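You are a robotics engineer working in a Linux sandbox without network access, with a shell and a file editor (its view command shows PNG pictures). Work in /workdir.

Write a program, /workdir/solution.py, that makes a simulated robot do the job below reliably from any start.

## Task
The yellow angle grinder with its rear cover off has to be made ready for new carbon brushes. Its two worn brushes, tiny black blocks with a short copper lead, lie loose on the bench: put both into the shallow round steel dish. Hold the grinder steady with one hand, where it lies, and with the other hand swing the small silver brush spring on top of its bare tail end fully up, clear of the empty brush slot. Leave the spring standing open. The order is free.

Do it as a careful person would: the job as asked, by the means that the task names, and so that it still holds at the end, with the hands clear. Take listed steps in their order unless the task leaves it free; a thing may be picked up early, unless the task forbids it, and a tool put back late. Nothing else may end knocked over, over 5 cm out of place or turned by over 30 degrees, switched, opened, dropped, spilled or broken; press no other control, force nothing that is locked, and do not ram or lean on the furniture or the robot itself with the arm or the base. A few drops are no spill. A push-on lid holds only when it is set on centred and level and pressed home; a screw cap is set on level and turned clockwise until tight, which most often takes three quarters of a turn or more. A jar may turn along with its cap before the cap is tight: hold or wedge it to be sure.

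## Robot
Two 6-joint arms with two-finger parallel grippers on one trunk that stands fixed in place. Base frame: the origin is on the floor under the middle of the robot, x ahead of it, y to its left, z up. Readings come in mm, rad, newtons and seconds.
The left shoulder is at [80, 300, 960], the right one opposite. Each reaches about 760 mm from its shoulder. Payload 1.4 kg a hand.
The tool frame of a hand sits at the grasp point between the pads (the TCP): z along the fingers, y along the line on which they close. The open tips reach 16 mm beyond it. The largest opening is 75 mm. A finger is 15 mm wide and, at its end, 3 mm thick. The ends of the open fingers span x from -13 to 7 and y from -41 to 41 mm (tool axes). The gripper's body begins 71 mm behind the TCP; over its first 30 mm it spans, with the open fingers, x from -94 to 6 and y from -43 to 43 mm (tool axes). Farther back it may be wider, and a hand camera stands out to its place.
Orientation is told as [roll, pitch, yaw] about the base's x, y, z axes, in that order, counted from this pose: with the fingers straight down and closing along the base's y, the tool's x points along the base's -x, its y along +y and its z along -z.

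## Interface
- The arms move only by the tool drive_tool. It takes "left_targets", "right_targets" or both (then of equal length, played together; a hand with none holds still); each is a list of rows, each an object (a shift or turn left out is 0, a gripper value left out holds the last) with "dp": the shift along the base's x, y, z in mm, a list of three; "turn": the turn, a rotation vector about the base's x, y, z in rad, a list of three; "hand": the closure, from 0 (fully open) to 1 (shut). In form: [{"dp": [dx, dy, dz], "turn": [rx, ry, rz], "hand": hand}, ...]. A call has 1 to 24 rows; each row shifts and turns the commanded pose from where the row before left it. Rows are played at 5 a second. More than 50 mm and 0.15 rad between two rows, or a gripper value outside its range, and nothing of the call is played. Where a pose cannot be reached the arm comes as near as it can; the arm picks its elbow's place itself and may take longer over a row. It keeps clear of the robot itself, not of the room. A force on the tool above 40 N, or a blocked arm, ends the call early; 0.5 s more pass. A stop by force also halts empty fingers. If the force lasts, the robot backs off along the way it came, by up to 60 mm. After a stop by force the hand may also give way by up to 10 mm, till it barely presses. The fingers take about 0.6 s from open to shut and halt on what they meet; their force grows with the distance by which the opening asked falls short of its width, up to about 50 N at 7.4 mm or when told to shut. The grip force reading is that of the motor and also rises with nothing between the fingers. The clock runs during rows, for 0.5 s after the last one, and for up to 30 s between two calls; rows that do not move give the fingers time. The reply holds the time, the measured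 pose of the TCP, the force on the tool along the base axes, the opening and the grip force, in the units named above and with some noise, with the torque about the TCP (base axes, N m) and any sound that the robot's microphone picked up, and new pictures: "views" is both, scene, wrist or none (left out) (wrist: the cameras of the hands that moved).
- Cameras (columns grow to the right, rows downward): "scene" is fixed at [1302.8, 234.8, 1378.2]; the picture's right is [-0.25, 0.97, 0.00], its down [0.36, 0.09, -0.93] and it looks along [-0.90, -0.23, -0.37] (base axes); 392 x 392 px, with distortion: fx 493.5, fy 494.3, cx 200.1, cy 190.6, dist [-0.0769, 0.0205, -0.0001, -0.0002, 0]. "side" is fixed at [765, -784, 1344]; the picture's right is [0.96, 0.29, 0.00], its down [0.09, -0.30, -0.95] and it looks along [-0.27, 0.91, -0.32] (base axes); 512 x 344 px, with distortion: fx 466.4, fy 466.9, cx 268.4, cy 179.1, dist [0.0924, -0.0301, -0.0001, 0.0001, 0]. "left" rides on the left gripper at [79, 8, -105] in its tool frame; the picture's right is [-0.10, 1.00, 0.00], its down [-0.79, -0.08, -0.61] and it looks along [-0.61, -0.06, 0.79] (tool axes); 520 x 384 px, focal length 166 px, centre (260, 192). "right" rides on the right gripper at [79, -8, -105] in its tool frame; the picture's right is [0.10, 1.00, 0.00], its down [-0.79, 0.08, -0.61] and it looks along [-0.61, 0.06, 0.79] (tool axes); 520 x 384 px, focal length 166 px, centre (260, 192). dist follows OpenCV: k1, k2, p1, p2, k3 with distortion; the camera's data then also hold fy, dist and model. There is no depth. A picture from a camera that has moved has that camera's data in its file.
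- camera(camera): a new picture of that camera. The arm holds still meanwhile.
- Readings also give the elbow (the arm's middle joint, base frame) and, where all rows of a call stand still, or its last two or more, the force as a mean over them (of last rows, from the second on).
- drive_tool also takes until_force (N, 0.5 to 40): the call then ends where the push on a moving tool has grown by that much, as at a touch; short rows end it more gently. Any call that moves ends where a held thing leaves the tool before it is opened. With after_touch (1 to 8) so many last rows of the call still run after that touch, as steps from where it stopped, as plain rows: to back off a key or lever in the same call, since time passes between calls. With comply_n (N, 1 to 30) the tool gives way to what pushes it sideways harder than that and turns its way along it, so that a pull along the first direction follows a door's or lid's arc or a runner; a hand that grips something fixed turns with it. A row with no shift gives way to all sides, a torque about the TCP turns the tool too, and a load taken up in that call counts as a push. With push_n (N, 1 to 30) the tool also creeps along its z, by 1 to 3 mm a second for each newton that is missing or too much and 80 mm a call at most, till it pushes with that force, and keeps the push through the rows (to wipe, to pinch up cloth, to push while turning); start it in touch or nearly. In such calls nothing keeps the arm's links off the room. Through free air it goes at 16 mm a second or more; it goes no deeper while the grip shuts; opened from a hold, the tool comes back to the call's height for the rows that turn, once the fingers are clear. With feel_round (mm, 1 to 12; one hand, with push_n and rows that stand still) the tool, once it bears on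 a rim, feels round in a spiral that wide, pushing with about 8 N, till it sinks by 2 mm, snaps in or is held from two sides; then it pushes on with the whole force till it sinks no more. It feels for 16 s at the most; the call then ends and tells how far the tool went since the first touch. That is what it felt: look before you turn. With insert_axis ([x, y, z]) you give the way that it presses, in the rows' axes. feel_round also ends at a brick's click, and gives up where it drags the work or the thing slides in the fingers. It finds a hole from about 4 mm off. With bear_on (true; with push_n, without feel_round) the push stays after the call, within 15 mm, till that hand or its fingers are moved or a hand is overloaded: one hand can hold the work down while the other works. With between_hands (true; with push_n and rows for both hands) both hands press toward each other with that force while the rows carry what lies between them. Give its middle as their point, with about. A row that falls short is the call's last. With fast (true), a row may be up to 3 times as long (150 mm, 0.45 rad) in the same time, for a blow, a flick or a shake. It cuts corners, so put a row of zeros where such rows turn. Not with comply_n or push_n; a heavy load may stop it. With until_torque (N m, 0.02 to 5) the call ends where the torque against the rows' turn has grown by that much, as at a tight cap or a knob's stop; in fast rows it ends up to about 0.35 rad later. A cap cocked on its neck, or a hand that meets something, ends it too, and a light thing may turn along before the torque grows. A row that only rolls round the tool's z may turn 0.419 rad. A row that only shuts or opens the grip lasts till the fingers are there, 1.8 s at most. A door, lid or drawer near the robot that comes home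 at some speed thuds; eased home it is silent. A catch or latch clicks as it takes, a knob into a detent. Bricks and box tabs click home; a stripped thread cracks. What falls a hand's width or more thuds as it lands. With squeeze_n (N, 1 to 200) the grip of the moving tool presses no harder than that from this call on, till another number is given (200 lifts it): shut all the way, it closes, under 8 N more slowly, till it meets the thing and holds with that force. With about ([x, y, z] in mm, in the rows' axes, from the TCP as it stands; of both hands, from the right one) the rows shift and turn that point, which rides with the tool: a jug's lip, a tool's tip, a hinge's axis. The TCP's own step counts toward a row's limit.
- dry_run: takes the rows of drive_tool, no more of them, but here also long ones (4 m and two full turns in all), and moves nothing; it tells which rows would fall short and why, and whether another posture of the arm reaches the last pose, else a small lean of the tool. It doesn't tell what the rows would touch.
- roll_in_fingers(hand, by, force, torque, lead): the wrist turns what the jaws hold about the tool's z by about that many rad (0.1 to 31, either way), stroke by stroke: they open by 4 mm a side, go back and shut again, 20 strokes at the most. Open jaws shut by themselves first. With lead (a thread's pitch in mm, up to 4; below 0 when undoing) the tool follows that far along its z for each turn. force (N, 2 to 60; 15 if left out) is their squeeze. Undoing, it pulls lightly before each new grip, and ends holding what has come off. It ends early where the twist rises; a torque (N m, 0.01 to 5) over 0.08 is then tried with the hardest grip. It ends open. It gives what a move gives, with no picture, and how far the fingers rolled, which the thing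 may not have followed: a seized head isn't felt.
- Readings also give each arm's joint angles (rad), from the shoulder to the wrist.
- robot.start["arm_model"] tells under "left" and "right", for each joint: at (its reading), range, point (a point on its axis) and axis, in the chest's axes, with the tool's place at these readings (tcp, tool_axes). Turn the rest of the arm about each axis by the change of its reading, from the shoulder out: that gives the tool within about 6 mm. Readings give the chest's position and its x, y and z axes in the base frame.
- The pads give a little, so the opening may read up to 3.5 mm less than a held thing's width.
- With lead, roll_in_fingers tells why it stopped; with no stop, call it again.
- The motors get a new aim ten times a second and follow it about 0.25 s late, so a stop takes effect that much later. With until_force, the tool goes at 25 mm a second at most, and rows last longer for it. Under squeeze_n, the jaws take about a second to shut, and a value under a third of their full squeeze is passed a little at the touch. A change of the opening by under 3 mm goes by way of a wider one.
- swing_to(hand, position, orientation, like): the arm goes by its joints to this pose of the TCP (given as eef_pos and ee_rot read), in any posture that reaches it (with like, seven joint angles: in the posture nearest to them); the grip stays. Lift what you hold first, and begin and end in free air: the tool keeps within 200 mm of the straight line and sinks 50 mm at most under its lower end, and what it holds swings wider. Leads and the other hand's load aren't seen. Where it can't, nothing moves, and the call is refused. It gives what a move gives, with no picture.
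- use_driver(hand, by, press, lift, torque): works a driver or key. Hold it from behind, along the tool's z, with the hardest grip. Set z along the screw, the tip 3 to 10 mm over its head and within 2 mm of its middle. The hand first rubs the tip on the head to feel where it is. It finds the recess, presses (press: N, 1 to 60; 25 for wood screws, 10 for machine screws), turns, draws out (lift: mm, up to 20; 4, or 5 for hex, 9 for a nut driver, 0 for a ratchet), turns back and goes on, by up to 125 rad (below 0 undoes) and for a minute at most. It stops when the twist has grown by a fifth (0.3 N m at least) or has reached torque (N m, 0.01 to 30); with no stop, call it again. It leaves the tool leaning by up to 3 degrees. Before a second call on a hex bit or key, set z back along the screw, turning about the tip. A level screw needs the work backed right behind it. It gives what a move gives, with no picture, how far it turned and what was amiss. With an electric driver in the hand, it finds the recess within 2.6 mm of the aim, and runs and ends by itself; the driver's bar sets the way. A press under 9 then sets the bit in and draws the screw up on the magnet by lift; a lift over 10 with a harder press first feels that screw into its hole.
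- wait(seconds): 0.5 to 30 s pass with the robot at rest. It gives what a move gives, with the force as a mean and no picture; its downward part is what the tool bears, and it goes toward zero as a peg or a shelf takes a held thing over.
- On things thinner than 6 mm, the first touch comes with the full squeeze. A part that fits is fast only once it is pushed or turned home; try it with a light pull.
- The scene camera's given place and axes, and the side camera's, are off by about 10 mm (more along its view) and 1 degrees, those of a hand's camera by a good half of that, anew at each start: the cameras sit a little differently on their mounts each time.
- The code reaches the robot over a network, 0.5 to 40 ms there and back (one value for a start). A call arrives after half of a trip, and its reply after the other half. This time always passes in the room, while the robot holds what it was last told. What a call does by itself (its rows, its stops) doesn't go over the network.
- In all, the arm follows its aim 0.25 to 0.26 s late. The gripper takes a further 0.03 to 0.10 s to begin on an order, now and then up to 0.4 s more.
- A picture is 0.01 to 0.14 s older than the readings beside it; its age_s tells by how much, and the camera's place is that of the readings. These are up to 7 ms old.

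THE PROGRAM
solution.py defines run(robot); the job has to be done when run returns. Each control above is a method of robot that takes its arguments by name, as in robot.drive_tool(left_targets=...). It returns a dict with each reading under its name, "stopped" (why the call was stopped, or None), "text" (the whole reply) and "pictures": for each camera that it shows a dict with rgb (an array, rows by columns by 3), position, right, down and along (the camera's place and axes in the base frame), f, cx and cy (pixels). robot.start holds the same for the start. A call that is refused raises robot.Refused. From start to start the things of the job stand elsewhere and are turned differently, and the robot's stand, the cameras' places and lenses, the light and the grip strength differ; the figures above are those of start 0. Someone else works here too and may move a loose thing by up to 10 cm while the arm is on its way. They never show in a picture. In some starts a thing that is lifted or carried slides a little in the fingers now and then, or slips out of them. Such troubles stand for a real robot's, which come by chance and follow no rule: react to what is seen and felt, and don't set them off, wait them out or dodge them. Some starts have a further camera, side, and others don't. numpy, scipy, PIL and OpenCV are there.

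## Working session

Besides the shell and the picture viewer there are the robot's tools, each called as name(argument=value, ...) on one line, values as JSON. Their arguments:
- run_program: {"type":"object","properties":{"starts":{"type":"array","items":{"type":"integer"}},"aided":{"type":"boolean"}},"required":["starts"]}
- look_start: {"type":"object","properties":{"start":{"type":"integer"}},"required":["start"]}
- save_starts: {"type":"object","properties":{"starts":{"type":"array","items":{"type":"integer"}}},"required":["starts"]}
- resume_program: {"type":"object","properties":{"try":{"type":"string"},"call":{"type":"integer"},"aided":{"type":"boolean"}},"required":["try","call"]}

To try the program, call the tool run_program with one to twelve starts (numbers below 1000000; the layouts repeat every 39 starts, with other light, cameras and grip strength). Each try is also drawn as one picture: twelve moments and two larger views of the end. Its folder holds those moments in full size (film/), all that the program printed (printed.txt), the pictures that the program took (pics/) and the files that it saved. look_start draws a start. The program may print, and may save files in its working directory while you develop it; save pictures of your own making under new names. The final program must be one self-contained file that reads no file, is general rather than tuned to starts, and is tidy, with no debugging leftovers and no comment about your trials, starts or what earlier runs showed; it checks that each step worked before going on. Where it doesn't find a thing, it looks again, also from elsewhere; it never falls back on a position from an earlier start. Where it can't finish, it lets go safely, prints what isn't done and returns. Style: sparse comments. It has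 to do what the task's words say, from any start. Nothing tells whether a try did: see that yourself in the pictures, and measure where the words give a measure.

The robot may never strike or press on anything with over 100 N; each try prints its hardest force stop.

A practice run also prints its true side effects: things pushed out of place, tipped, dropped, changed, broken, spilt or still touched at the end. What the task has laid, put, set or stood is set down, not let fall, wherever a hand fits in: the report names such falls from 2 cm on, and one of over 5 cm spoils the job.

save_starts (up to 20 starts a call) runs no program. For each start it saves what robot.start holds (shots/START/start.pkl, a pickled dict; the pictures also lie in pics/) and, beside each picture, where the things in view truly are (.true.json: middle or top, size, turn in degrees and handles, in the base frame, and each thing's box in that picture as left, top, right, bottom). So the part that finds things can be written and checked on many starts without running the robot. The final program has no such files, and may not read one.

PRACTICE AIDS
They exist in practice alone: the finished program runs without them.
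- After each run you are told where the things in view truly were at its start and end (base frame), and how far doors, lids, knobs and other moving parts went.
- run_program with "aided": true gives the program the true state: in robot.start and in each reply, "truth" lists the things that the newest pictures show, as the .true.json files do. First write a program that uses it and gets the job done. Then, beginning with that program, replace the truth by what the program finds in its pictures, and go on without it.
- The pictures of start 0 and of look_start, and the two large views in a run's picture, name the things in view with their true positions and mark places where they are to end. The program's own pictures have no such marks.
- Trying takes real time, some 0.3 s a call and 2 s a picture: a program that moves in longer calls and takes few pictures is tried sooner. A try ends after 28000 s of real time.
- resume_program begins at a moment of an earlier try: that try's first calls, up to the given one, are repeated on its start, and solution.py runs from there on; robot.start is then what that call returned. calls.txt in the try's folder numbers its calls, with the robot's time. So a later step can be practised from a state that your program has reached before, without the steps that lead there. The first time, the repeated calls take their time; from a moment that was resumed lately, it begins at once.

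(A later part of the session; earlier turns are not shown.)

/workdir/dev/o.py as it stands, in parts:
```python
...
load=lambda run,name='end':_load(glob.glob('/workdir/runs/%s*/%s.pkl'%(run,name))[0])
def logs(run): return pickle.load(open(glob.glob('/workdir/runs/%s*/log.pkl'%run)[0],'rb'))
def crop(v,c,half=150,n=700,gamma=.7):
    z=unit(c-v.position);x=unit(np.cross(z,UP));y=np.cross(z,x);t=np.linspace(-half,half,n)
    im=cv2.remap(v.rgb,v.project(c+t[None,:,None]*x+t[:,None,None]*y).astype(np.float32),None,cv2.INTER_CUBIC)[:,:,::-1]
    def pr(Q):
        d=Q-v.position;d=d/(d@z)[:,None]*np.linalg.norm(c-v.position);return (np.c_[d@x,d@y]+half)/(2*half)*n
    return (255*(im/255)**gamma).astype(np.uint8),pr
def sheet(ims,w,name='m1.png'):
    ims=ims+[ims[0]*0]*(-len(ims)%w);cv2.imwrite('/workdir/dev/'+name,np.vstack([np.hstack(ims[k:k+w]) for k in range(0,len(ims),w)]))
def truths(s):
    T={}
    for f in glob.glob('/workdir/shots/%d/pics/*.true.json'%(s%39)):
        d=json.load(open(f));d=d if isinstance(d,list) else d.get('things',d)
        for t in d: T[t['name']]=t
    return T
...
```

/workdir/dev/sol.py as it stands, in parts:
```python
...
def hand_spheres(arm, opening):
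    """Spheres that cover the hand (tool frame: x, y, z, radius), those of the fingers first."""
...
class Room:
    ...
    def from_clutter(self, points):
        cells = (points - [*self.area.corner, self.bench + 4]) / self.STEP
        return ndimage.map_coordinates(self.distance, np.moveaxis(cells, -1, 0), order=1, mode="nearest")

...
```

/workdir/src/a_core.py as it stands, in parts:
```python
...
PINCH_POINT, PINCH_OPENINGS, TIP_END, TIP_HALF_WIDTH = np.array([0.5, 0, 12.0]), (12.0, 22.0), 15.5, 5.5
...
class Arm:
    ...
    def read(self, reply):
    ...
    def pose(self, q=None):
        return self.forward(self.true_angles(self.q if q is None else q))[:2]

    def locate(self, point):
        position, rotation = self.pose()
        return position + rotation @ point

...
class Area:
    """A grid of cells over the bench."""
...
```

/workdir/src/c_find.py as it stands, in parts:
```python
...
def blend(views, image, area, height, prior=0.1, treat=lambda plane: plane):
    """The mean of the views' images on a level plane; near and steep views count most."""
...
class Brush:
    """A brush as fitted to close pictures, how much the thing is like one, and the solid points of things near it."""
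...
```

```bash
cd /workdir; cat src/g_spring.py; cat dev/hooks.py dev/o.py dev/build.py
```

```text
# ---------------------------------------------------------------- the spring

def plan_hold(rig, arm, grinder):
    """A pose of the open hand astride the gear head, with its camera toward the tail."""
    along, about = grid(np.arange(0, 0.75, 0.05), np.arange(-0.6, 0.61, 0.03)).T
    tilt = Rotation.from_euler("YX", np.c_[about, -along]).as_matrix()
    rotation = grinder_axes(grinder[3]) @ tilt @ attitude(np.pi / 2, 0)
    position = np.broadcast_to(on_grinder(grinder, [HEAD_GRIP])[0], (len(along), 3))
    margin = np.minimum(arm.inverse(position, rotation)[1], arm.inverse(position - 45 * rotation[..., 2], rotation)[1])
    gaps = np.minimum(*rig.clearances(arm, position, rotation, MAX_OPENING))[:, FINGER_SPHERES:].min(1)
    cost = np.abs(about) + 0.3 * np.abs(along - 0.4) - 2 * np.minimum(margin, 0.1)
    cost[(margin < 0.02) | (gaps < 8)] = np.inf
    if np.isinf(cost.min()):
        raise Failure("the gear head is out of reach")
    return position[0], rotation[cost.argmin()]


def sight_grinder(rig, arm):
    """The grinder's pose as this arm sees its body; it is sought anew if it is not where it was."""
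    room = rig.room
    for distances, extent in (((110, 260), 55), ((200, 380), 120)):
        views = rig.inspect(arm, on_grinder(room.grinder, [[-5, 80, 0]])[0], 3, distances, extent, steepness=0.9)
        if len(views) < 2:
            continue
        pose, fit = climb(lambda poses: body_score(views, poses, 2.5), room.grinder, [4, 4, 1, 0.04])
        print("body", pose - room.grinder, "%.2f" % fit)  #dbg
        if fit > 0.35 and np.linalg.norm(pose - room.grinder) < 12:
            return pose
        pose, fit = find_grinder(views, Area(room.grinder - 280, room.grinder + 280, 5), room.bench)
        print("body anew", pose - room.grinder, "%.2f" % fit)  #dbg
        if fit > 0.35:
            room.grinder = pose
            return pose
    raise Failure("the grinder is not to be seen")


def hold_grinder(rig, arm):
    """Grip the gear head where it lies."""
    for _ in range(3):
        rig.drive(arm, [], opening=MAX_OPENING, rest=3)
        grinder = sight_grinder(rig, arm)
        position, rotation = plan_hold(rig, arm, grinder)
        above = position - 50 * rotation[:, 2]
        if not rig.travel(arm, arm.inverse(above, rotation)[0]):
            continue
        rig.settle(arm, above, np.zeros(3), 1.5)
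        fit = body_score([rig.look(arm)], grinder[None], 6)[0]
        print("above %.2f" % fit, end=" ")  #dbg
        if fit < 0.15:
            continue
        if rig.glide(arm, position, rotation) and rig.settle(arm, position, np.zeros(3), 2) < 8:
            rig.drive(arm, [], opening=0, rest=7, squeeze_n=20)
            print("hold", arm.pose()[0] - position, arm.force, arm.opening, rig.reply[arm.name + "_finger_force"])  #dbg
            if holds_grinder(arm):
                return
        let_go(rig, arm)
    raise Failure("the gear head cannot be gripped")


def holds_grinder(arm):
    return 40 < arm.opening < MAX_OPENING - 4


def let_go(rig, arm):
    rig.drive(arm, [], opening=MAX_OPENING, rest=5)
    position, rotation = arm.pose()
    rig.glide(arm, position - 50 * rotation[:, 2], rotation)


def plan_push(rig, arm, grinder):
    """Tool axes that lay one fingertip's edge flat across the spring's way, and the middle of that edge."""
    bearing, lean, side = grid(np.arange(0.2, 0.7, 0.05), np.arange(0.1, 1.2, 0.05), [-1, 1]).T
    rotation = grinder_axes(grinder[3]) @ attitude(bearing, lean, side * np.pi / 2) @ turn([0, 0.09, 0])
    edge = np.outer(side, [0, -PUSH_OPENING / 2, 0]) + [0, 0, 14.8]
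    cost = lean + 1.5 * bearing
    for point in on_grinder(grinder, [[-12, -10, 15], [12, -9, 0]]):
        position = point - np.einsum("nij,nj->ni", rotation, edge)
        q, margin = arm.inverse(position, rotation)
        gaps = np.minimum(*rig.clearances(arm, position, rotation, PUSH_OPENING))[:, FINGER_SPHERES:].min(1)
        cost[(margin < 0.04) | (q[:, 2] < 0.7) | (gaps < 6)] = np.inf
    if np.isinf(cost.min()):
        raise Failure("the spring is out of reach")
    print("push %.2f %.2f" % (bearing[cost.argmin()], lean[cost.argmin()]), side[cost.argmin()], gaps[cost.argmin()].round(), end=" ")  #dbg
    return rotation[cost.argmin()], edge[cost.argmin()]


def push_spring(rig, arm, angle, height, beyond):
    """Sweep a fingertip over the brush holder at this height, against the spring's tab."""
    room = rig.room
    rotation, edge = plan_push(rig, arm, room.grinder)

    def at(*point):
        return on_grinder(room.grinder, [point])[0]

    def approach(*point, **options):
        rig.glide(arm, at(*point) - rotation @ edge, rotation, **options)

    if not rig.travel(arm, arm.inverse(at(-10, -24, 22) - rotation @ edge, rotation)[0], opening=PUSH_OPENING):
        return False
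    view = rig.look(arm)
    pose, fit = climb(lambda poses: tail_score([view], poses, TAIL_PATCHES), room.grinder, [2, 2, 0, 0], 7, 200)
    print("sight", pose - room.grinder, "%.2f" % fit, end=" ")  #dbg
    if fit < 0.55:
        return False
    room.grinder = pose

    level = height + FINGERTIP_THICKNESS * abs(rotation[2, 1])
    start, end = SPRING_LENGTH * np.cos(SPRING_SHUT + angle) - 4.5, PUSH_END + beyond
    approach(start, -10, 14)
    approach(start, -10, level + 1, step=4)
    rig.settle(arm, at(start, -10, level), edge)
    print("level %.1f" % level, end=" ")  #dbg
    farthest, stalled, riding = -np.inf, 0, 0
    for _ in range(60):
        x, y, z = (arm.locate(edge) - room.grinder[:3]) @ grinder_axes(room.grinder[3])
        TRACE('%.1f,%.1f,%.1f' % (x, y, z))  #dbg
        riding = riding + 1 if z > level + 1.2 else 0
        if x > end or max(stalled, riding) > 6:
            break
        ahead = 0 if abs(z - level) > 1.2 else min(2, end + 1 - x)
        farthest, stalled = (x, 0) if x > farthest + 0.4 else (farthest, stalled + (ahead > 0))
        if not rig.nudge(arm, at(x + ahead, np.interp(x, [0, 6], [-9.7, -8.5]), level) - arm.locate(edge), edge):
            break
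    print("end %.1f,%.1f,%.1f after" % (x, y, z), _)  #dbg
    approach(x - 1, y, 30)
    return True


def watch_spring(rig, arm):
    """Place the grinder by close looks at its tail; return the spring's angle, or 0 if that is unclear."""
    room = rig.room
    for doubt in (4, 6, 9):
        views = rig.inspect(arm, on_grinder(room.grinder, [[-4, -8, 0]])[0], 3, (60, 200), 25, bias=(0, -0.4, 0.3))
        if len(views) > 1:
            pose, fit = fit_tail(views, room.grinder, doubt)
            print("watch", pose - room.grinder, "%.2f" % fit, "%.0f %.2f" % tuple(np.array(spring_angle(views, pose)) * [57.3, 1]))  #dbg
            KEEP(views, pose, fit)  #dbg
            if fit > 0.7:
                room.grinder = pose
                angle, clarity = spring_angle(views, pose)
                return angle if clarity > 0.2 else 0
        room.grinder = sight_grinder(rig, arm)
    raise Failure("the brush holder is not to be seen")


def swing_spring(rig, arm, holder):
    """Push from high up first, since a finger too low would catch on the holder."""
    angle, height, beyond = 0, 0.8, 0.0
    for _ in range(8):
        if not holds_grinder(holder):
            return
        pushed = push_spring(rig, arm, angle if angle > 0.3 else 0, height, beyond)
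        before, angle = angle, watch_spring(rig, arm)
        if pushed and angle > SPRING_OPEN:
            return
        if pushed and angle - before < 0.3:
            height = max(height - 1.2, -3)
        elif pushed:
            height, beyond = height - 0.6, beyond + 1


def open_spring(rig):
    head = on_grinder(rig.room.grinder, [HEAD_GRIP])[0]
    arm = rig.take_arm(lambda a: a.reach(rig.room.grinder[:3]) - a.reach(head))
    holder = rig.other(arm)
    watch_spring(rig, arm)
    for _ in range(2):
        rig.park(arm)
        hold_grinder(rig, holder)
        MARK("held")  #dbg
        try:
            swing_spring(rig, arm, holder)
        finally:
            let_go(rig, holder)
        rig.park(holder)
        if watch_spring(rig, arm) > SPRING_OPEN:
            return
    raise Failure("it does not follow the finger")


# ---- development hooks
import pickle as _pk, copy as _copy
np.set_printoptions(precision=1, suppress=True, linewidth=200)
class _Rec:
    def __init__(s, robot):
        s.r = robot; s.start = robot.start; s.Refused = robot.Refused; s.log = [robot.start]; s.calls = [None]
    def __getattr__(s, n):
        f = getattr(s.r, n)
        def g(**kw):
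            r = f(**kw); s.log.append(r); s.calls.append((n, kw))
            if r["stopped"] or "out of reach" in r["text"]: print("[call %d: %s]" % (len(s.log) - 1, r["stopped"] or "reach"), end=" ")
            return r
        return g
_D = {"keep": [], "trace": []}
def _plain(o):
    if isinstance(o, (Arm, View, Area, Survey, Room, Rig)):
        if id(o) not in _D["memo"]:
            d = _D["memo"][id(o)] = {"__class__": type(o).__name__}
            d.update({k: _plain(v) for k, v in o.__dict__.items() if k not in ("robot", "sift", "yellow", "contrast", "foreign", "light", "reply")})
        return _D["memo"][id(o)]
    if type(o) in (list, tuple): return type(o)(_plain(x) for x in o)
    return o
def _dump(o, name):
    _D["memo"] = {}
    _pk.dump(_plain(o), open(name, "wb"))
def KEEP(*a): _D["keep"].append(a)
def TRACE(t): _D["trace"].append("%d:%s" % (len(_D["rig"].robot.log) - 1, t))
def MARK(name, rig=None):
    if rig: _D["rig"] = rig; return
    print("<%s call %d>" % (name, len(_D["rig"].robot.log) - 1))
    if name != "withdraw" and name != "open_spring": _dump(_D["rig"], name + ".pkl")
def _finish(rec):
    _dump([_D["rig"], _D["keep"], _D["trace"]], "end.pkl")
    _pk.dump(([{k: v for k, v in r.items() if k != "pictures"} for r in rec.log], rec.calls), open("log.pkl", "wb"))
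_run = run
def run(robot):
    import contextlib, io, re
    rec = _Rec(robot); out = io.StringIO()
    try:
        with contextlib.redirect_stdout(out): _run(rec)
    finally:
        t = out.getvalue(); open("dbg.txt", "w").write(t)
        print("leads %d pinches %d shut %s releases %d hold %s pushes %s watch %s" % (t.count("lead 0") + t.count("lead 1"), t.count("pinch cost"), " ".join(re.findall(r"shut (\S+)", t)), t.count("down ["),
              " ".join(re.findall(r"hold \[.*?\] \[.*?\] (\S+)", t)), " ".join(re.findall(r"after (\d+)", t)), " ".join(re.findall(r"watch \[.*?\] \S+ (\S+)", t))), *[m[:70] for m in re.findall(r"\[call.*|Not done.*|body anew.*", t)], sep="\n")
        _finish(rec)
def _load(name, robot=None):
    memo = {}
    def back(o):
        if isinstance(o, dict) and "__class__" in o:
            if id(o) not in memo:
                x = memo[id(o)] = object.__new__(globals()[o["__class__"]])
                x.__dict__.update({k: back(v) for k, v in o.items() if k != "__class__"})
                if isinstance(x, Arm): x.way = np.zeros(6)
                if isinstance(x, View): x.light = np.log(x.rgb.astype(np.float32).mean(2) + 10)
                if isinstance(x, Survey): x.sift = Survey(x.arms).sift
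                if isinstance(x, Rig): x.robot = robot; _D["rig"] = x
            return memo[id(o)]
        if type(o) in (list, tuple): return type(o)(back(x) for x in o)
        return o
    return back(_pk.load(open(name, "rb")))
def _resume(run, call, robot, name="stow_brushes"):
    rig = _load("/workdir/runs/%s/%s.pkl" % (run, name), robot)
    log, calls = _pk.load(open("/workdir/runs/%s/log.pkl" % run, "rb"))
    for arm in rig.arms:
        arm.read(log[0]); P, R = arm.forward(arm.q)[:2]
        for r, (n, kw) in zip(log[1:call + 1], calls[1:]):
            if n != "drive_tool": continue
            arm.read(r)
            for row in kw.get(arm.name + "_targets", []): P, R = P + row["dp"], turn(row.get("turn", [0, 0, 0])) @ R
            if arm.name + "_targets" in kw and (r["stopped"] or "out of reach" in r["text"]): P, R = arm.forward(arm.q)[:2]
        aim = arm.q.copy()
        for _ in range(8):
            p, r, pts, ax = arm.forward(aim)
            J = np.vstack([np.cross(ax, p - pts).T, ax.T * 300]); aim = aim + np.linalg.solve(J.T @ J + np.eye(6), J.T @ np.r_[P - p, 300 * turn_vector(R @ r.T)])
        arm.aim = arm.home if np.abs(aim - arm.home).max() < 1e-3 else aim
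    return rig
import sys,glob,pickle,time,json
src='\n\n'.join(open(f).read() for f in sorted(glob.glob('/workdir/src/*.py')))+open('/workdir/dev/hooks.py').read()
exec(compile(src,'sol','exec'))
load=lambda run,name='end':_load(glob.glob('/workdir/runs/%s*/%s.pkl'%(run,name))[0])
def logs(run): return pickle.load(open(glob.glob('/workdir/runs/%s*/log.pkl'%run)[0],'rb'))
def crop(v,c,half=150,n=700,gamma=.7):
    z=unit(c-v.position);x=unit(np.cross(z,UP));y=np.cross(z,x);t=np.linspace(-half,half,n)
    im=cv2.remap(v.rgb,v.project(c+t[None,:,None]*x+t[:,None,None]*y).astype(np.float32),None,cv2.INTER_CUBIC)[:,:,::-1]
    def pr(Q):
        d=Q-v.position;d=d/(d@z)[:,None]*np.linalg.norm(c-v.position);return (np.c_[d@x,d@y]+half)/(2*half)*n
    return (255*(im/255)**gamma).astype(np.uint8),pr
def sheet(ims,w,name='m1.png'):
    ims=ims+[ims[0]*0]*(-len(ims)%w);cv2.imwrite('/workdir/dev/'+name,np.vstack([np.hstack(ims[k:k+w]) for k in range(0,len(ims),w)]))
def truths(s):
    T={}
    for f in glob.glob('/workdir/shots/%d/pics/*.true.json'%(s%39)):
        d=json.load(open(f));d=d if isinstance(d,list) else d.get('things',d)
        for t in d: T[t['name']]=t
    return T
resume=_resume
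import sys,glob,re
src='\n\n'.join(open(f).read().rstrip('\n')+'\n' for f in sorted(glob.glob('/workdir/src/*.py')))
if sys.argv[1]=='final': src=''.join(l for l in src.splitlines(True) if not l.rstrip().endswith('#dbg'))
else: src+=open('/workdir/dev/hooks.py').read()
if len(sys.argv)>2: src+=open(sys.argv[2]).read()
compile(src,'s','exec');open('/workdir/solution.py','w').write(src);print(src.count('\n'),'lines')
```

```bash
cd /workdir; cat runs/051_start233/dbg.txt | cut -c1-260; ls runs/051_start228 runs/051_start228/pics | tail -40; grep -h -o "above [0-9.-]*" runs/*/printed.txt runs/*/dbg.txt | sort | uniq -c
```

```text
map 913.0795767411671 [680.   40.  954.1] 0.7213608552549784 [544.   55.4 968.1  -0. ] 0.5159286873940486
<map_room call 42>

lead 0.47 [ 654. -145.  924.] False right 3 dish [-4.  4. -4.] 0.54 [0.54 bulk 0.03 copper 0.26 block 1.00] close 0.54 [-3.2 -0.2 -3. ] u [266.   0.   0.]
pinch cost 0.04 lean 0.68 tilt 0.44 open 15 bend 0.86 gap 18.4 [ 1.3 -0.2 -1.4] others 13
sight [-0.2 -2.6  1.8] 1.60 [-0.5 -2.2  1.7] 1.64 [-0.   0.5 -0.1] [-0.3 -0.1  0.8] shut 6.6 lifted 6.5
release cost 0.28 lean 1.08 tilt -0.39 bend 0.65 gap 9.0 [ 0.7  5.6 30. ]
dish [ 0.  2. -2.] 0.49 down [0.3 0.3 1.9] 6.5
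dish [-4.  0.  2.] 0.74 0.47 [ -6.  -1. -16.] 0.09 [-63. -15. -26.] 
lead 0.29 [738. -52. 926.] False right 3 dish [ 2.  2. -6.] 0.50 [0.56 bulk 0.06 copper 0.22 block 1.00] close 0.56 [-2.2 -1.6 -1.7] w [106.   0.   0.]
pinch cost 0.04 lean 1.06 tilt -0.69 open 13 bend 0.72 gap 14.9 [ 1.2 -0.  -1.6] others 16
sight [-1.1  0.5 -0.7] 1.54 [-1.3  0.7 -0.4] 1.51 [-0.1 -1.5  0. ] lifted 13.8

lead 1.00 [735. -54. 913.] False right 3 dish [ 4.  4. -6.] 0.49 [0.53 bulk 0.01 copper 0.15 block 1.00] close 0.53 [15.   6.   0.9] w [112.   0.  90.]
pinch cost 1.02 lean 1.05 tilt -0.58 open 12 bend 0.47 gap 4.9 [-1.9  2.6 13.8] others 0
sight [-0.9  0.7 -0.1] 0.80 [-1.   0.7 -0.3] 0.87 [ 0.4 -1.4 -0.4] [-1.2  0.5 -0.9] shut 0.0 lifted 12.1

lead 1.00 [750. -48. 913.] False right 3 dish [ 0.  0. -6.] 0.64 [0.44 bulk 0.09 copper 0.24 block 0.99] close 0.44 [ 12.5 -11.    0.3] w [47.  0. 90.]
pinch cost 1.29 lean 1.06 tilt -0.65 open 13 bend 0.47 gap 10.0 [10.8 -7.6 14.3] others 39
sight [-1.4  1.5  0.5] 1.46 [-0.6  0.8  0.7] 1.33 [ 0.  -0.9 -0.6] [ 0.9 -1.9 -0.8] shut 0.0 lifted 12.9

lead 1.00 [763. -59. 913.] False right 3 dish [ 0. -2. -2.] 0.47 [0.38 bulk 0.01 copper 0.29 block 0.99] close 0.38 [ 1.8 -0.5  1. ] w [47.  0. 90.]
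pinch cost 1.14 lean 1.08 tilt -0.63 open 12 bend 0.47 gap 5.1 [ 9.6 -7.  12.9] others 0
sight [-0.8  0.3 -1. ] 1.30 [-0.7  0.3 -1.4] 1.60 [ 0.3 -0.4  0.6] [-1.5 -0.9 -0.1] shut 0.0 lifted 11.9

lead 1.00 [765. -60. 913.] False right 3 dish [ 2.  0. -4.] 0.54 [0.36 bulk 0.02 copper 0.32 block 0.97] close 0.36 [ 5.3 -1.3  1.2] w [53.  0. 90.]
pinch cost 1.19 lean 1.10 tilt -0.66 open 12 bend 0.49 gap 5.3 [ 8.3 -5.  13.9] others 2
sight [-1.   0.2 -1.9] 1.36 [-0.7  0.2 -1.9] 1.49 [ 2.3 -1.6  0.1] [-0.9 -1.5 -0.6] shut 0.0 lifted 12.1

lead 1.00 [770. -61. 913.] False right 3 dish [ 0.  4. -6.] 0.45 [0.37 bulk 0.00 copper 0.23 block 0.98] close 0.37 [ 6.  -0.9  1.5] w [43.  0. 90.]
pinch cost 1.56 lean 1.10 tilt -0.77 open 12 bend 0.47 gap 3.9 [11.6 -4.3 10.8] others 0
sight [-0.8 -0.1 -1.6] 1.57 [-1.5  0.6 -1.2] 1.62 [-1.5 -1.  -0.2] lifted 12.0

lead 1.00 [776. -62. 913.] False right 3 dish [ 2. -6.  2.] 0.50 [0.54 bulk 0.01 copper 0.30 block 1.00] close 0.54 [ 5.1 -0.5  2. ] w [34.  0. 90.]
pinch cost 1.60 lean 1.13 tilt -0.80 open 12 bend 0.51 gap 4.3 [15.2 -4.8  9.8] others 64
sight [-0.4  0.2 -0.2] 1.63 [-2.   0.9 -1. ] 1.57 [ 0.7  1.6 -0.4] lifted 12.1

lead 1.00 [781. -62. 913.] False right 3 dish  0.19 [0.46 bulk 0.04 copper 0.36 block 0.99] close 0.46 [3.7 0.3 2. ] w [32.  0. 90.]
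pinch cost 1.68 lean 1.14 tilt -0.80 open 12 bend 0.48 gap 3.1 [15.6 -4.5 10.1] others 136
sight [-1.7  0.7 -1. ] 1.57 [-1.7  0.7 -1.3] 1.59 [2.3 1.4 0.1] lifted 12.2

lead 1.00 [785. -62. 913.] False right 3 dish  0.29 [0.55 bulk 0.02 copper 0.32 block 1.00] close 0.55 [1.8 1.  2.1] w [31.  0. 90.]
pinch cost 1.73 lean 1.16 tilt -0.83 open 12 bend 0.51 gap 4.8 [17.4 -4.  10. ] others 168
sight [-0.6 -0.2 -1.2] 1.44 [-1.   0.2 -1.3] 1.66 [2.5 1.6 0.2] lifted 11.9

lead 1.00 [786. -61. 913.] False right 3 dish [ 2.  8. -6.] 0.43 [0.45 bulk 0.06 copper 0.39 block 1.00] close 0.45 [2.2 1.1 2.5] w [29.  0. 90.]
pinch cost 1.85 lean 1.16 tilt -0.87 open 12 bend 0.51 gap 9.4 [19.1 -2.3  9.1] others 150
sight [-1.5 -0.  -1.6] 1.66 [-2.3  0.6 -1.1] 1.52 [ 1.5  0.5 -1.4] [ 1.4 -1.8 -0.4] shut 0.0 lifted 12.1

lead 1.00 [789. -60. 913.] False right 3 dish [ 4. 10. -2.] 0.40 [0.56 bulk 0.00 copper 0.37 block 0.98] close 0.56 [5.7 2.1 2.4] w [31.  0. 90.]
pinch cost 1.89 lean 1.21 tilt -0.90 open 12 bend 0.48 gap 5.5 [17.2 -0.5  7.7] others 51
sight [-1.4  0.4 -0.7] 1.55 [-1.5  0.3 -1.1] 1.74 [ 0.2 -1.1  1.1] [ 1.1 -1.6 -0.7] shut 0.0 lifted 11.9

lead 1.00 [794. -58. 913.] False right 3 dish  0.26 [0.48 bulk 0.09 copper 0.44 block 0.97] close 0.48 [5.3 2.3 2.3] w [21.  0. 90.]
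pinch cost 2.17 lean 1.23 tilt -0.92 open 12 bend 0.50 gap 2.6 [19.6 -0.2  9. ] others 32
sight [-1.6  0.6 -0.6] 1.65 [-2.4  0.9 -0.4] 1.57 [ 1.3  2.9 -0.3] [ 1.1 -1.3 -0.5] shut 0.7 lifted 11.6

lead 1.00 [800. -56. 913.] False right 3 dish [ 8. 16. -4.] 0.38 [0.49 bulk 0.00 copper 0.40 block 0.98] close 0.49 [ 1.7 -0.   3.1] w [24.  0. 90.]
pinch cost 2.14 lean 1.26 tilt -0.92 open 12 bend 0.49 gap 1.3 [15.6  0.2  8.9] others 485
sight [-0.4  0.  -0.5] 1.53 [-1.5  0.3 -1.2] 1.50 [-0.  -1.2  0.5] [ 0.7 -1.4 -0.4] shut 0.0 lifted 11.9
Not done: the brushes are not both in the dish (a brush cannot be picked up).
<stow_brushes call 477>
watch [-5.9 -2.   2.3  0. ] 0.91 5 0.44
body [ 2.7  3.1 -1.6 -0. ] 0.62
above 0.26 hold [-1.8  0.6 -2.2] [-5.4  0.  -0.6] 57.2 16.4
<held call 512>
push 0.30 0.45 1.0 58.0 sight [-0.5 -0.3  0.   0. ] 0.93 level 2.1 end 3.6,-8.8,4.0 after 42
watch [ 2.2 -0.5 -1.9  0. ] 0.95 48 0.80
push 0.30 0.45 1.0 58.0 sight [-0.3  0.1  0.   0. ] 0.94 level 1.5 end 8.6,-8.7,1.6 after 19
watch [ 0.6  0.1 -0.1  0. ] 0.94 83 0.42
watch [-0.4 -0.1 -1.   0. ] 0.85 82 0.65
<open_spring call 636>
<withdraw call 640>
179_right.json
179_right.png
192_right.json
192_right.png
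203_right.json
203_right.png
209_right.json
209_right.png
211_right.json
211_right.png
213_right.json
213_right.png
217_right.json
217_right.png
222_right.json
222_right.png
228_left.json
228_left.png
233_left.json
233_left.png
237_left.json
237_left.png
247_left.json
247_left.png
252_left.json
252_left.png
255_left.json
255_left.png
257_left.json
257_left.png
265_left.json
265_left.png
270_left.json
270_left.png
272_left.json
272_left.png
274_left.json
274_left.png
282_left.json
282_left.png
      1 above 0.11
      1 above 0.12
      1 above 0.14
      1 above 0.19
      4 above 0.20
      3 above 0.21
     10 above 0.22
      8 above 0.23
      3 above 0.24
      5 above 0.25
      4 above 0.26
      3 above 0.28
      1 above 0.29
      1 above 15
      1 above 16
```

```bash
cd /workdir; cat dev/t88.py; cat dev/t95.py; ls runs/051_start228/pics/*left.png | tail -14; sed -n 1,5p runs/051_start233/calls.txt; sed -n 100,125p runs/051_start233/calls.txt | cut -c1-200
```

```text
from o import *
np.set_printoptions(precision=2)
run,a,b=sys.argv[1],int(sys.argv[2]),int(sys.argv[3]);name=sys.argv[4] if len(sys.argv)>4 else 'right'
log,calls=logs(run);rig=load(run)[0];arm=getattr(rig,name)
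for i in range(1,len(log)):
    if name+'_joint angles' not in log[i]: log[i]={**log[i-1],**log[i]}
for i in range(a,b):
    r=log[i];n,kw=calls[i]
    q=np.array(r[name+'_joint angles'])[arm.joints];q0=np.array(log[i-1][name+'_joint angles'])[arm.joints]
    rows=kw.get(name+'_targets',[])
    dp=np.sum([x['dp'] for x in rows],0) if rows else np.zeros(3)
    print(i,n[:5],len(rows),'cmd',dp,'got',np.array(r[name+'_eef_pos'])-log[i-1][name+'_eef_pos'],'dq',np.degrees(q-q0).round(2),'F',np.array(r[name+'_force']),'w',r[name+'_gripper_width'],r['stopped'] or '','REACH' if 'out of reach' in r['text'] else '')
exec(open('/workdir/dev/o.py').read())
import re,os
rows=[]
for d in sorted(glob.glob('/workdir/runs/0*')):
    n=int(os.path.basename(d)[:3])
    if n not in (29,33,34,43,44,45) and n<49 or not os.path.exists(d+'/log.pkl'): continue
    t=open(d+('/dbg.txt' if os.path.exists(d+'/dbg.txt') else '/printed.txt')).read()
    log,calls=pickle.load(open(d+'/log.pkl','rb'))
    ks=[k for k in range(1,len(calls)) if calls[k][1].get('squeeze_n') in (15,5) and 'right_targets' in calls[k][1] and log[k-1].get('right_gripper_width',0)>10]
    ms=[m for m in re.findall(r'([wu]) \[([^\]]*)\]\npinch cost (\S+) lean (\S+) tilt (\S+) open (\S+) bend \S+ gap \S+ \[([^\]]*)\].*\n(.*)',t) if 'shut' in m[7]]
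    for k,m in zip(ks,ms):
        R=Rotation.from_euler('xyz',log[k]['right_ee_rot']).as_matrix()@FINGERS_DOWN
        ang=np.array(m[1].split(),float);a=heading(np.radians(ang[0]))
        rows.append((m[0],abs(a@R[:,1]),ang[1:],m[2],m[3],m[4],m[5],m[6],log[k]['right_gripper_width'],os.path.basename(d)))
for f in 'uw':
    for r in sorted([r for r in rows if r[0]==f and float(r[3])<0.3 and not r[2].any()],key=lambda r:r[1]): print(f,'%.2f'%r[1],*r[3:9],'' if 2<r[8]<8 else r[9]+' <<<')
runs/051_start228/pics/135_left.png
runs/051_start228/pics/140_left.png
runs/051_start228/pics/228_left.png
runs/051_start228/pics/233_left.png
runs/051_start228/pics/237_left.png
runs/051_start228/pics/247_left.png
runs/051_start228/pics/252_left.png
runs/051_start228/pics/255_left.png
runs/051_start228/pics/257_left.png
runs/051_start228/pics/265_left.png
runs/051_start228/pics/270_left.png
runs/051_start228/pics/272_left.png
runs/051_start228/pics/274_left.png
runs/051_start228/pics/282_left.png
1 1.2 s drive_tool
2 2.1 s drive_tool
3 3.6 s drive_tool
4 4.8 s drive_tool
5 5.7 s drive_tool
100 203.6 s drive_tool
101 205.4 s drive_tool
102 205.4 s camera
103 208.4 s drive_tool
104 210.8 s drive_tool
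105 211.7 s drive_tool
106 211.8 s camera
107 213.8 s drive_tool
108 214.9 s drive_tool
109 216.1 s drive_tool
110 217.0 s drive_tool
111 218.0 s drive_tool
112 220.6 s drive_tool
113 221.8 s drive_tool
114 223.2 s drive_tool
115 224.5 s drive_tool
116 224.6 s camera
117 226.1 s drive_tool
118 230.8 s drive_tool
119 232.5 s drive_tool
120 232.6 s camera
121 233.6 s drive_tool
122 238.2 s drive_tool
123 239.5 s drive_tool
124 239.6 s camera
125 245.7 s drive_tool
```

```bash
cd /workdir/dev; python t88.py 051_start233 98 118; cat > t100.py <<'E'
from o import *
import os
ims=[]
for f in ['247','265','282']:
    im=cv2.imread('/workdir/runs/051_start228/pics/%s_left.png'%f); ims.append((255*(im/255)**.7).astype(np.uint8))
fs=sorted(glob.glob('/workdir/runs/051_start225/pics/*left.png'));ims.append((255*(cv2.imread(fs[-1])/255)**.7).astype(np.uint8))
sheet(ims,2)
E
python t100.py
```

```text
98 camer 0 cmd [0. 0. 0.] got [0. 0. 0.] dq [0. 0. 0. 0. 0. 0.] F [ 5.4  2.1 -1.2] w 22.1  
99 drive 1 cmd [-1.83 -0.82 12.83] got [-1.8 -1.2 13.6] dq [ 0.   -1.15  0.    0.11  0.    0.  ] F [ 7.7  3.3 -0.3] w 22.1  
100 drive 3 cmd [ 25.81 -36.58 -59.31] got [ 22.3 -36.1 -41.6] dq [ -4.01   7.05 -13.12  16.5   -0.4    9.17] F [1.5 0.4 1. ] w 13.9  
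101 drive 6 cmd [  1.58   0.57 -39.07] got [  2.2   1.8 -39.8] dq [-0.06  3.72 -0.4   0.4  -0.34  0.34] F [-3.3 -1.1 -0.1] w 13.9  
102 camer 0 cmd [0. 0. 0.] got [0. 0. 0.] dq [0. 0. 0. 0. 0. 0.] F [-3.3 -1.1 -0.1] w 13.9  
103 drive 11 cmd [ 12.89   5.06 -19.03] got [ 12.8   4.6 -19.9] dq [ 0.06  4.98 -4.87  0.17  0.4   0.29] F [-7.9 -2.3 -0.4] w 13.9  
104 drive 9 cmd [11.94 10.24 -9.18] got [13.7  8.8 -7.8] dq [ 0.34  5.73 -8.94  3.21  0.11  0.11] F [-8.1 -3.5 -0.8] w 13.9  
105 drive 2 cmd [-1.46  2.43 -0.74] got [-1.   3.2  0. ] dq [ 0.4   0.11 -0.17  0.29  0.23  0.06] F [-1.3 -0.8  0.9] w 13.9  
106 camer 0 cmd [0. 0. 0.] got [0. 0. 0.] dq [0. 0. 0. 0. 0. 0.] F [-1.3 -0.8  0.9] w 13.9  
107 drive 6 cmd [ 7.34  6.39 -6.59] got [ 9.   3.5 -0.4] dq [ 0.06  3.27 -5.73  1.6   0.46  0.  ] F [-10.1  -4.5  -0.1] w 13.9  
108 drive 3 cmd [-1.21  2.03 -5.61] got [1.8 0.5 0. ] dq [ 0.    0.29  0.   -0.8   0.23  0.23] F [4.6 0.4 2. ] w 13.8  
109 drive 3 cmd [-3.2   1.37 -6.55] got [ 0.7  0.3 -0.3] dq [ 0.    0.    0.23 -0.69  0.   -0.11] F [5.  0.7 2.3] w 13.6  
110 drive 2 cmd [-3.05  1.4  -3.92] got [-0.2  0.  -0.8] dq [ 0.   -0.06  0.29  0.    0.    0.11] F [-11.8  -6.3   0.6] w 13.6  
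111 drive 2 cmd [-2.83  1.44 -3.36] got [-0.1  0.3  0.4] dq [ 0.11  0.   -0.11  0.    0.11  0.  ] F [-0.2 -2.   2. ] w 13.6  
112 drive 10 cmd [ -4.4  -19.08  66.97] got [-18.1  -9.1  24. ] dq [-0.52 -6.65  5.73  2.69 -1.15 -0.29] F [6.3 2.7 0.9] w 13.8  
113 drive 3 cmd [-2.28 -0.84 40.19] got [-3.4 -0.5 39.1] dq [ 0.11 -3.55  0.29  0.29  0.   -0.23] F [ 4.1  1.5 -0.7] w 13.8  
114 drive 4 cmd [-32.03  41.24  15.71] got [-30.2  37.7  17.6] dq [  3.61  -9.63  32.72 -42.4   -3.09 -13.98] F [ 8.8  5.1 -0.8] w 13.8  
115 drive 4 cmd [  1.27   0.57 -13.11] got [-0.2  0.6 -1.8] dq [ 0.    0.11  0.29 -0.4  -0.06 -0.29] F [2.4 0.4 1.4] w 13.8  
116 camer 0 cmd [0. 0. 0.] got [0. 0. 0.] dq [0. 0. 0. 0. 0. 0.] F [2.4 0.4 1.4] w 13.8  
117 drive 3 cmd [-4.53 -2.04 39.25] got [-3.1 -1.  26.3] dq [ 0.   -2.23 -0.23  0.23  0.    0.  ] F [ 0.9 -0.5 -1.3] w 13.8  
```

View /workdir/dev/m1.png

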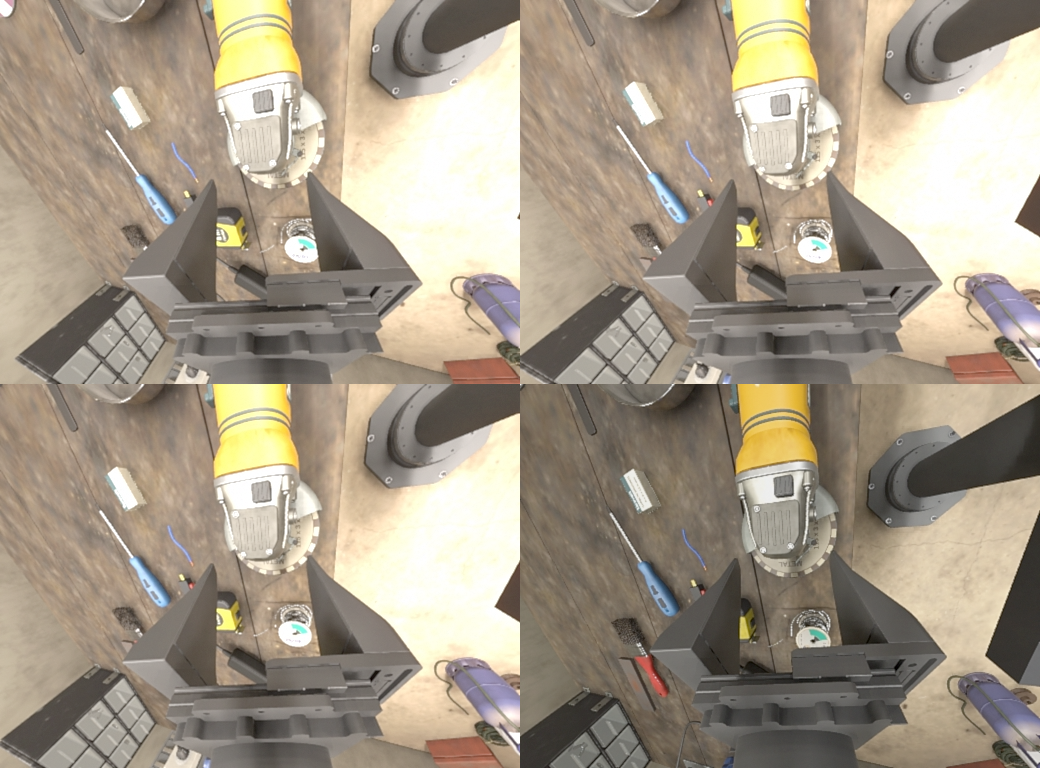

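```bash
cd /workdir/dev; cat > t101.py <<'E'
from o import *
rig,keep,_=load('051_start233')
arm=rig.right
log,calls=logs('051_start233')
print(len(rig.survey.views),[(k[1].round(),round(k[2],2),k[3].round(1)) for k in keep[:3]])
views,place=keep[1][:2]
b=Brush(views,place,rig.room.bench);print(b.pose,b.floor,rig.room.bench)
vs=rig.survey.views;i=[k for k,v in enumerate(vs) if v is views[-1]][0]
ims=[]
for v in vs[i-2:i+6]:
    im,pr=crop(v,b.terminal,45,400)
    for p in pr(b.points): cv2.circle(im,tuple(p.astype(int)),1,(0,255,0),-1)
    ims.append(im); print(v.position.round(),v.tool_position.round(1),v.support)
sheet(ims,4)
for c in range(101,112):
    if 'right_joint angles' in log[c]:
        arm.read(log[c]);P,R=arm.pose()
        h=hand_spheres(arm,arm.opening);C=P+h[:,:3]@R.T;z=C[:,2]-h[:,3]
        print(c,arm.locate(PINCH_POINT),z.argmin(),z.min().round(1),z[46:].min().round(1),(rig.room.from_clutter(C)-h[:,3]).min().round(1),(rig.room.from_clutter(C)-h[:,3]).argmin())
print(R)
T=truths(233)
for k,t in T.items(): print(k,t.get('middle') or t.get('top'),t.get('size'))
E
python t101.py
```

```text
110 [(array([ 654., -145.,  924.]), np.float32(0.54), array([ 650.6, -145.2,  921.1])), (array([738., -52., 926.]), np.float32(0.56), array([735.3, -54.1, 923.8])), (array([735., -54., 913.]), np.float32(0.53), array([750.2, -48.1, 914. ]))]
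[0.55 bulk 0.05 copper 0.30 block 1.00] [734.9 -54.6 923.7   1.9   0.    0. ] 911.670388864943 913.0795767411671
[ 643.  -37. 1020.] [762.7 -87.9 981.1] 247
[ 735. -151. 1061.] [ 709.4  -22.7 1021.9] 296
[ 627. -171. 1036.] [ 673.5  -43.4 1031.1] 277
[ 634. -199.  979.] [692.8 -77.4 964.5] 225
[ 660. -186.  952.] [719.  -64.8 935.9] 186
[ 645. -159. 1010.] [ 681.5  -28.2 1014. ] 204
[ 603.  -35. 1014.] [ 726.2  -93.1 1012.9] 255
[ 737. -172. 1024.] [ 746.8  -37.5 1045.3] 365
101 [702.6 -74.9 958.1] 2 947.0 962.0 58.8 57
103 [715.1 -70.7 937.8] 2 926.7 942.5 43.8 57
104 [728.6 -62.2 929.6] 2 918.6 934.4 26.6 57
105 [727.6 -59.  929.6] 2 918.6 934.7 27.2 57
107 [736.6 -55.7 929.1] 2 918.0 933.3 19.9 57
108 [738.4 -55.2 929.1] 2 918.0 932.0 18.2 57
109 [739.2 -54.9 928.9] 2 917.8 931.1 17.0 57
110 [738.9 -55.  928.1] 2 917.0 930.5 16.9 57
111 [738.8 -54.6 928.5] 2 917.4 930.9 17.4 57
[[ 0.2 -0.6  0.7]
 [-0.8  0.3  0.5]
 [-0.5 -0.7 -0.5]]
worn carbon brush None [14.0, 6.0, 15.0]
steel parts dish None [150.0, 146.0, 42.0]
used carbon brush None [14.0, 6.0, 16.0]
angle grinder None [76.0, 66.0, 279.0]
solder spool None [56.0, 62.0, 36.0]
rear cover None [72.0, 65.0, 117.0]
worn grinding disc None [115.0, 115.0, 3.0]
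disc guard None None
spindle lock button None None
cover screw None [7.0, 7.0, 16.0]
cross-head screwdriver None [207.0, 27.0, 24.0]
grinder switch None None
grinder cord None None
tape measure None [68.0, 66.0, 34.0]
side handle None [42.0, 42.0, 118.0]
soldering gun None [238.0, 154.0, 46.0]
```

View /workdir/dev/m1.png

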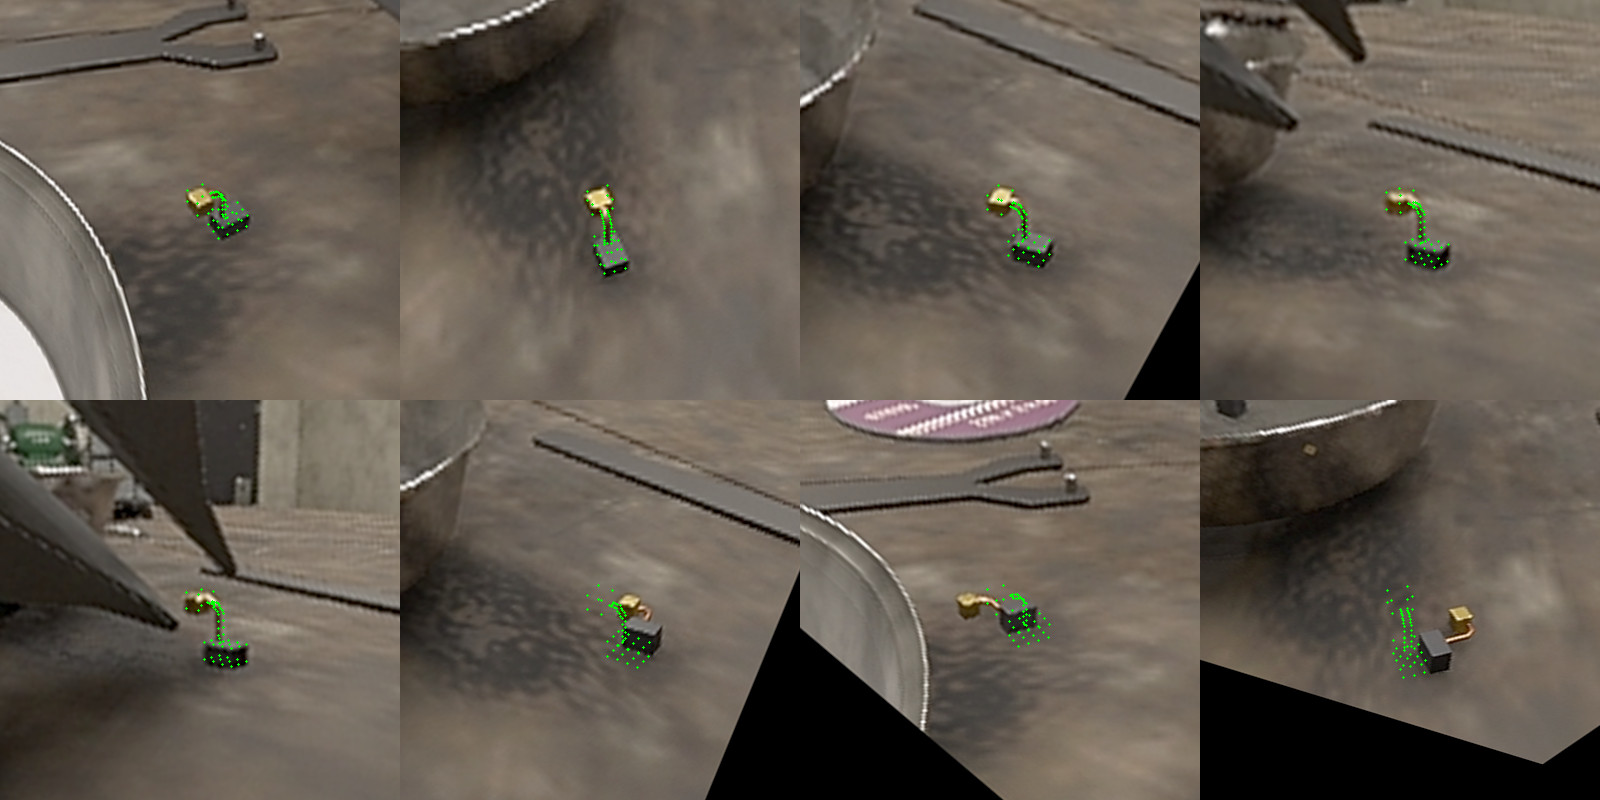

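```bash
cd /workdir/dev; cat > t102.py <<'E'
from o import *
rig,keep,_=load('051_start233')
arm=rig.right;room=rig.room
log,calls=logs('051_start233')
for c in range(1,108):
    if 'right_joint angles' in log[c]: arm.read(log[c])
P,R=arm.pose();h=hand_spheres(arm,arm.opening);C=P+h[:,:3]@R.T
A=Area((450,-330),(850,120),0.5)
vs=[v for v in rig.survey.views[:18]]
im=np.dstack([blend(vs,lambda v:v.rgb[...,k].astype(np.float32),A,room.bench+5,0.001) for k in (2,1,0)])
im=np.ascontiguousarray((255*(im/255).clip(0,1)**.7).astype(np.uint8))
rel=cv2.resize(room.relief[int((450-260)/4):int((850-260)/4)+1,int((560-330)/4):int((560+120)/4)+1].astype(np.float32),im.shape[1::-1],interpolation=cv2.INTER_NEAREST)
im2=cv2.applyColorMap((rel*3).clip(0,255).astype(np.uint8),cv2.COLORMAP_JET)
for c,r in zip(C,h[:,3]):
    if r>9:
        for i in (im,im2):
            p=tuple(((c[:2]-A.corner)/A.step)[::-1].astype(int));cv2.circle(i,p,int(r/A.step),(0,255,0),1);cv2.putText(i,'%d'%(c[2]-r-912),p,0,.5,(255,255,255),1)
sheet([im,im2],2)
for k,t in truths(233).items(): print(k,{a:b for a,b in t.items() if a not in('name','box')})
E
python t102.py | cut -c1-200
```

```text
worn carbon brush {'centre': [736.0, -42.0, 927.0], 'size': [14.0, 6.0, 15.0], 'yaw': 112.0, 'tilt': 0, 'foot_top_z': [920.0, 935.0]}
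steel parts dish {'centre': [675.0, 55.0, 941.0], 'size': [150.0, 146.0, 42.0], 'yaw': 180.0, 'tilt': 0, 'foot_top_z': [920.0, 962.0]}
used carbon brush {'centre': [650.0, -126.0, 927.0], 'size': [14.0, 6.0, 16.0], 'yaw': -90.0, 'tilt': 90, 'foot_top_z': [920.0, 934.0]}
angle grinder {'centre': [531.0, 132.0, 959.0], 'size': [76.0, 66.0, 279.0], 'yaw': 0.0, 'tilt': 99, 'foot_top_z': [905.0, 1013.0]}
solder spool {'centre': [509.0, 392.0, 938.0], 'size': [56.0, 62.0, 36.0], 'yaw': -90.0, 'tilt': 0, 'foot_top_z': [920.0, 956.0]}
rear cover {'centre': [530.0, -291.0, 950.0], 'size': [72.0, 65.0, 117.0], 'yaw': 1.0, 'tilt': 95, 'foot_top_z': [913.0, 987.0]}
worn grinding disc {'centre': [530.0, 248.0, 938.0], 'size': [115.0, 115.0, 3.0], 'yaw': -90.0, 'tilt': 171, 'foot_top_z': [927.0, 949.0]}
disc guard {'centre': [540.0, 219.0, 940.0], 'handles': [[592.0, 248.0, 938.0]], 'moves': 'turns', 'axis': [0.01, -0.15, 0.99], 'pivot': [530.0, 246.0, 948.0], 'now': -0.0, 'shut_open': [-40.0, 40.0]}
spindle lock button {'centre': [520.0, 207.0, 1002.0], 'moves': 'slides', 'axis': [-0.01, 0.15, -0.99], 'now': -0.0, 'shut_open': [0.0, 4.0]}
cover screw {'centre': [519.0, -458.0, 923.0], 'size': [7.0, 7.0, 16.0], 'yaw': -140.0, 'tilt': 81, 'foot_top_z': [918.0, 928.0]}
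cross-head screwdriver {'centre': [519.0, -113.0, 928.0], 'size': [207.0, 27.0, 24.0], 'yaw': -66.0, 'tilt': 13, 'foot_top_z': [908.0, 948.0]}
grinder switch {'centre': [565.0, 121.0, 963.0], 'handles': [[570.0, 126.0, 964.0]], 'moves': 'slides', 'axis': [-0.01, 0.99, 0.15], 'now': -0.0, 'shut_open': [0.0, 12.0]}
grinder cord {'centre': [629.0, -381.0, 929.0], 'corners': [[792.0, -578.0, 924.0], [541.0, -3.0, 938.0], [541.0, -3.0, 938.0], [562.0, -590.0, 924.0]], 'top_z': 944.0}
tape measure {'centre': [635.0, 381.0, 937.0], 'size': [68.0, 66.0, 34.0], 'yaw': -87.0, 'tilt': 0, 'foot_top_z': [920.0, 954.0]}
side handle {'centre': [464.0, 610.0, 941.0], 'size': [42.0, 42.0, 118.0], 'yaw': 172.0, 'tilt': 90, 'foot_top_z': [918.0, 964.0]}
soldering gun {'centre': [587.0, 607.0, 936.0], 'size': [238.0, 154.0, 46.0], 'yaw': -103.0, 'tilt': 4, 'foot_top_z': [903.0, 968.0]}
```

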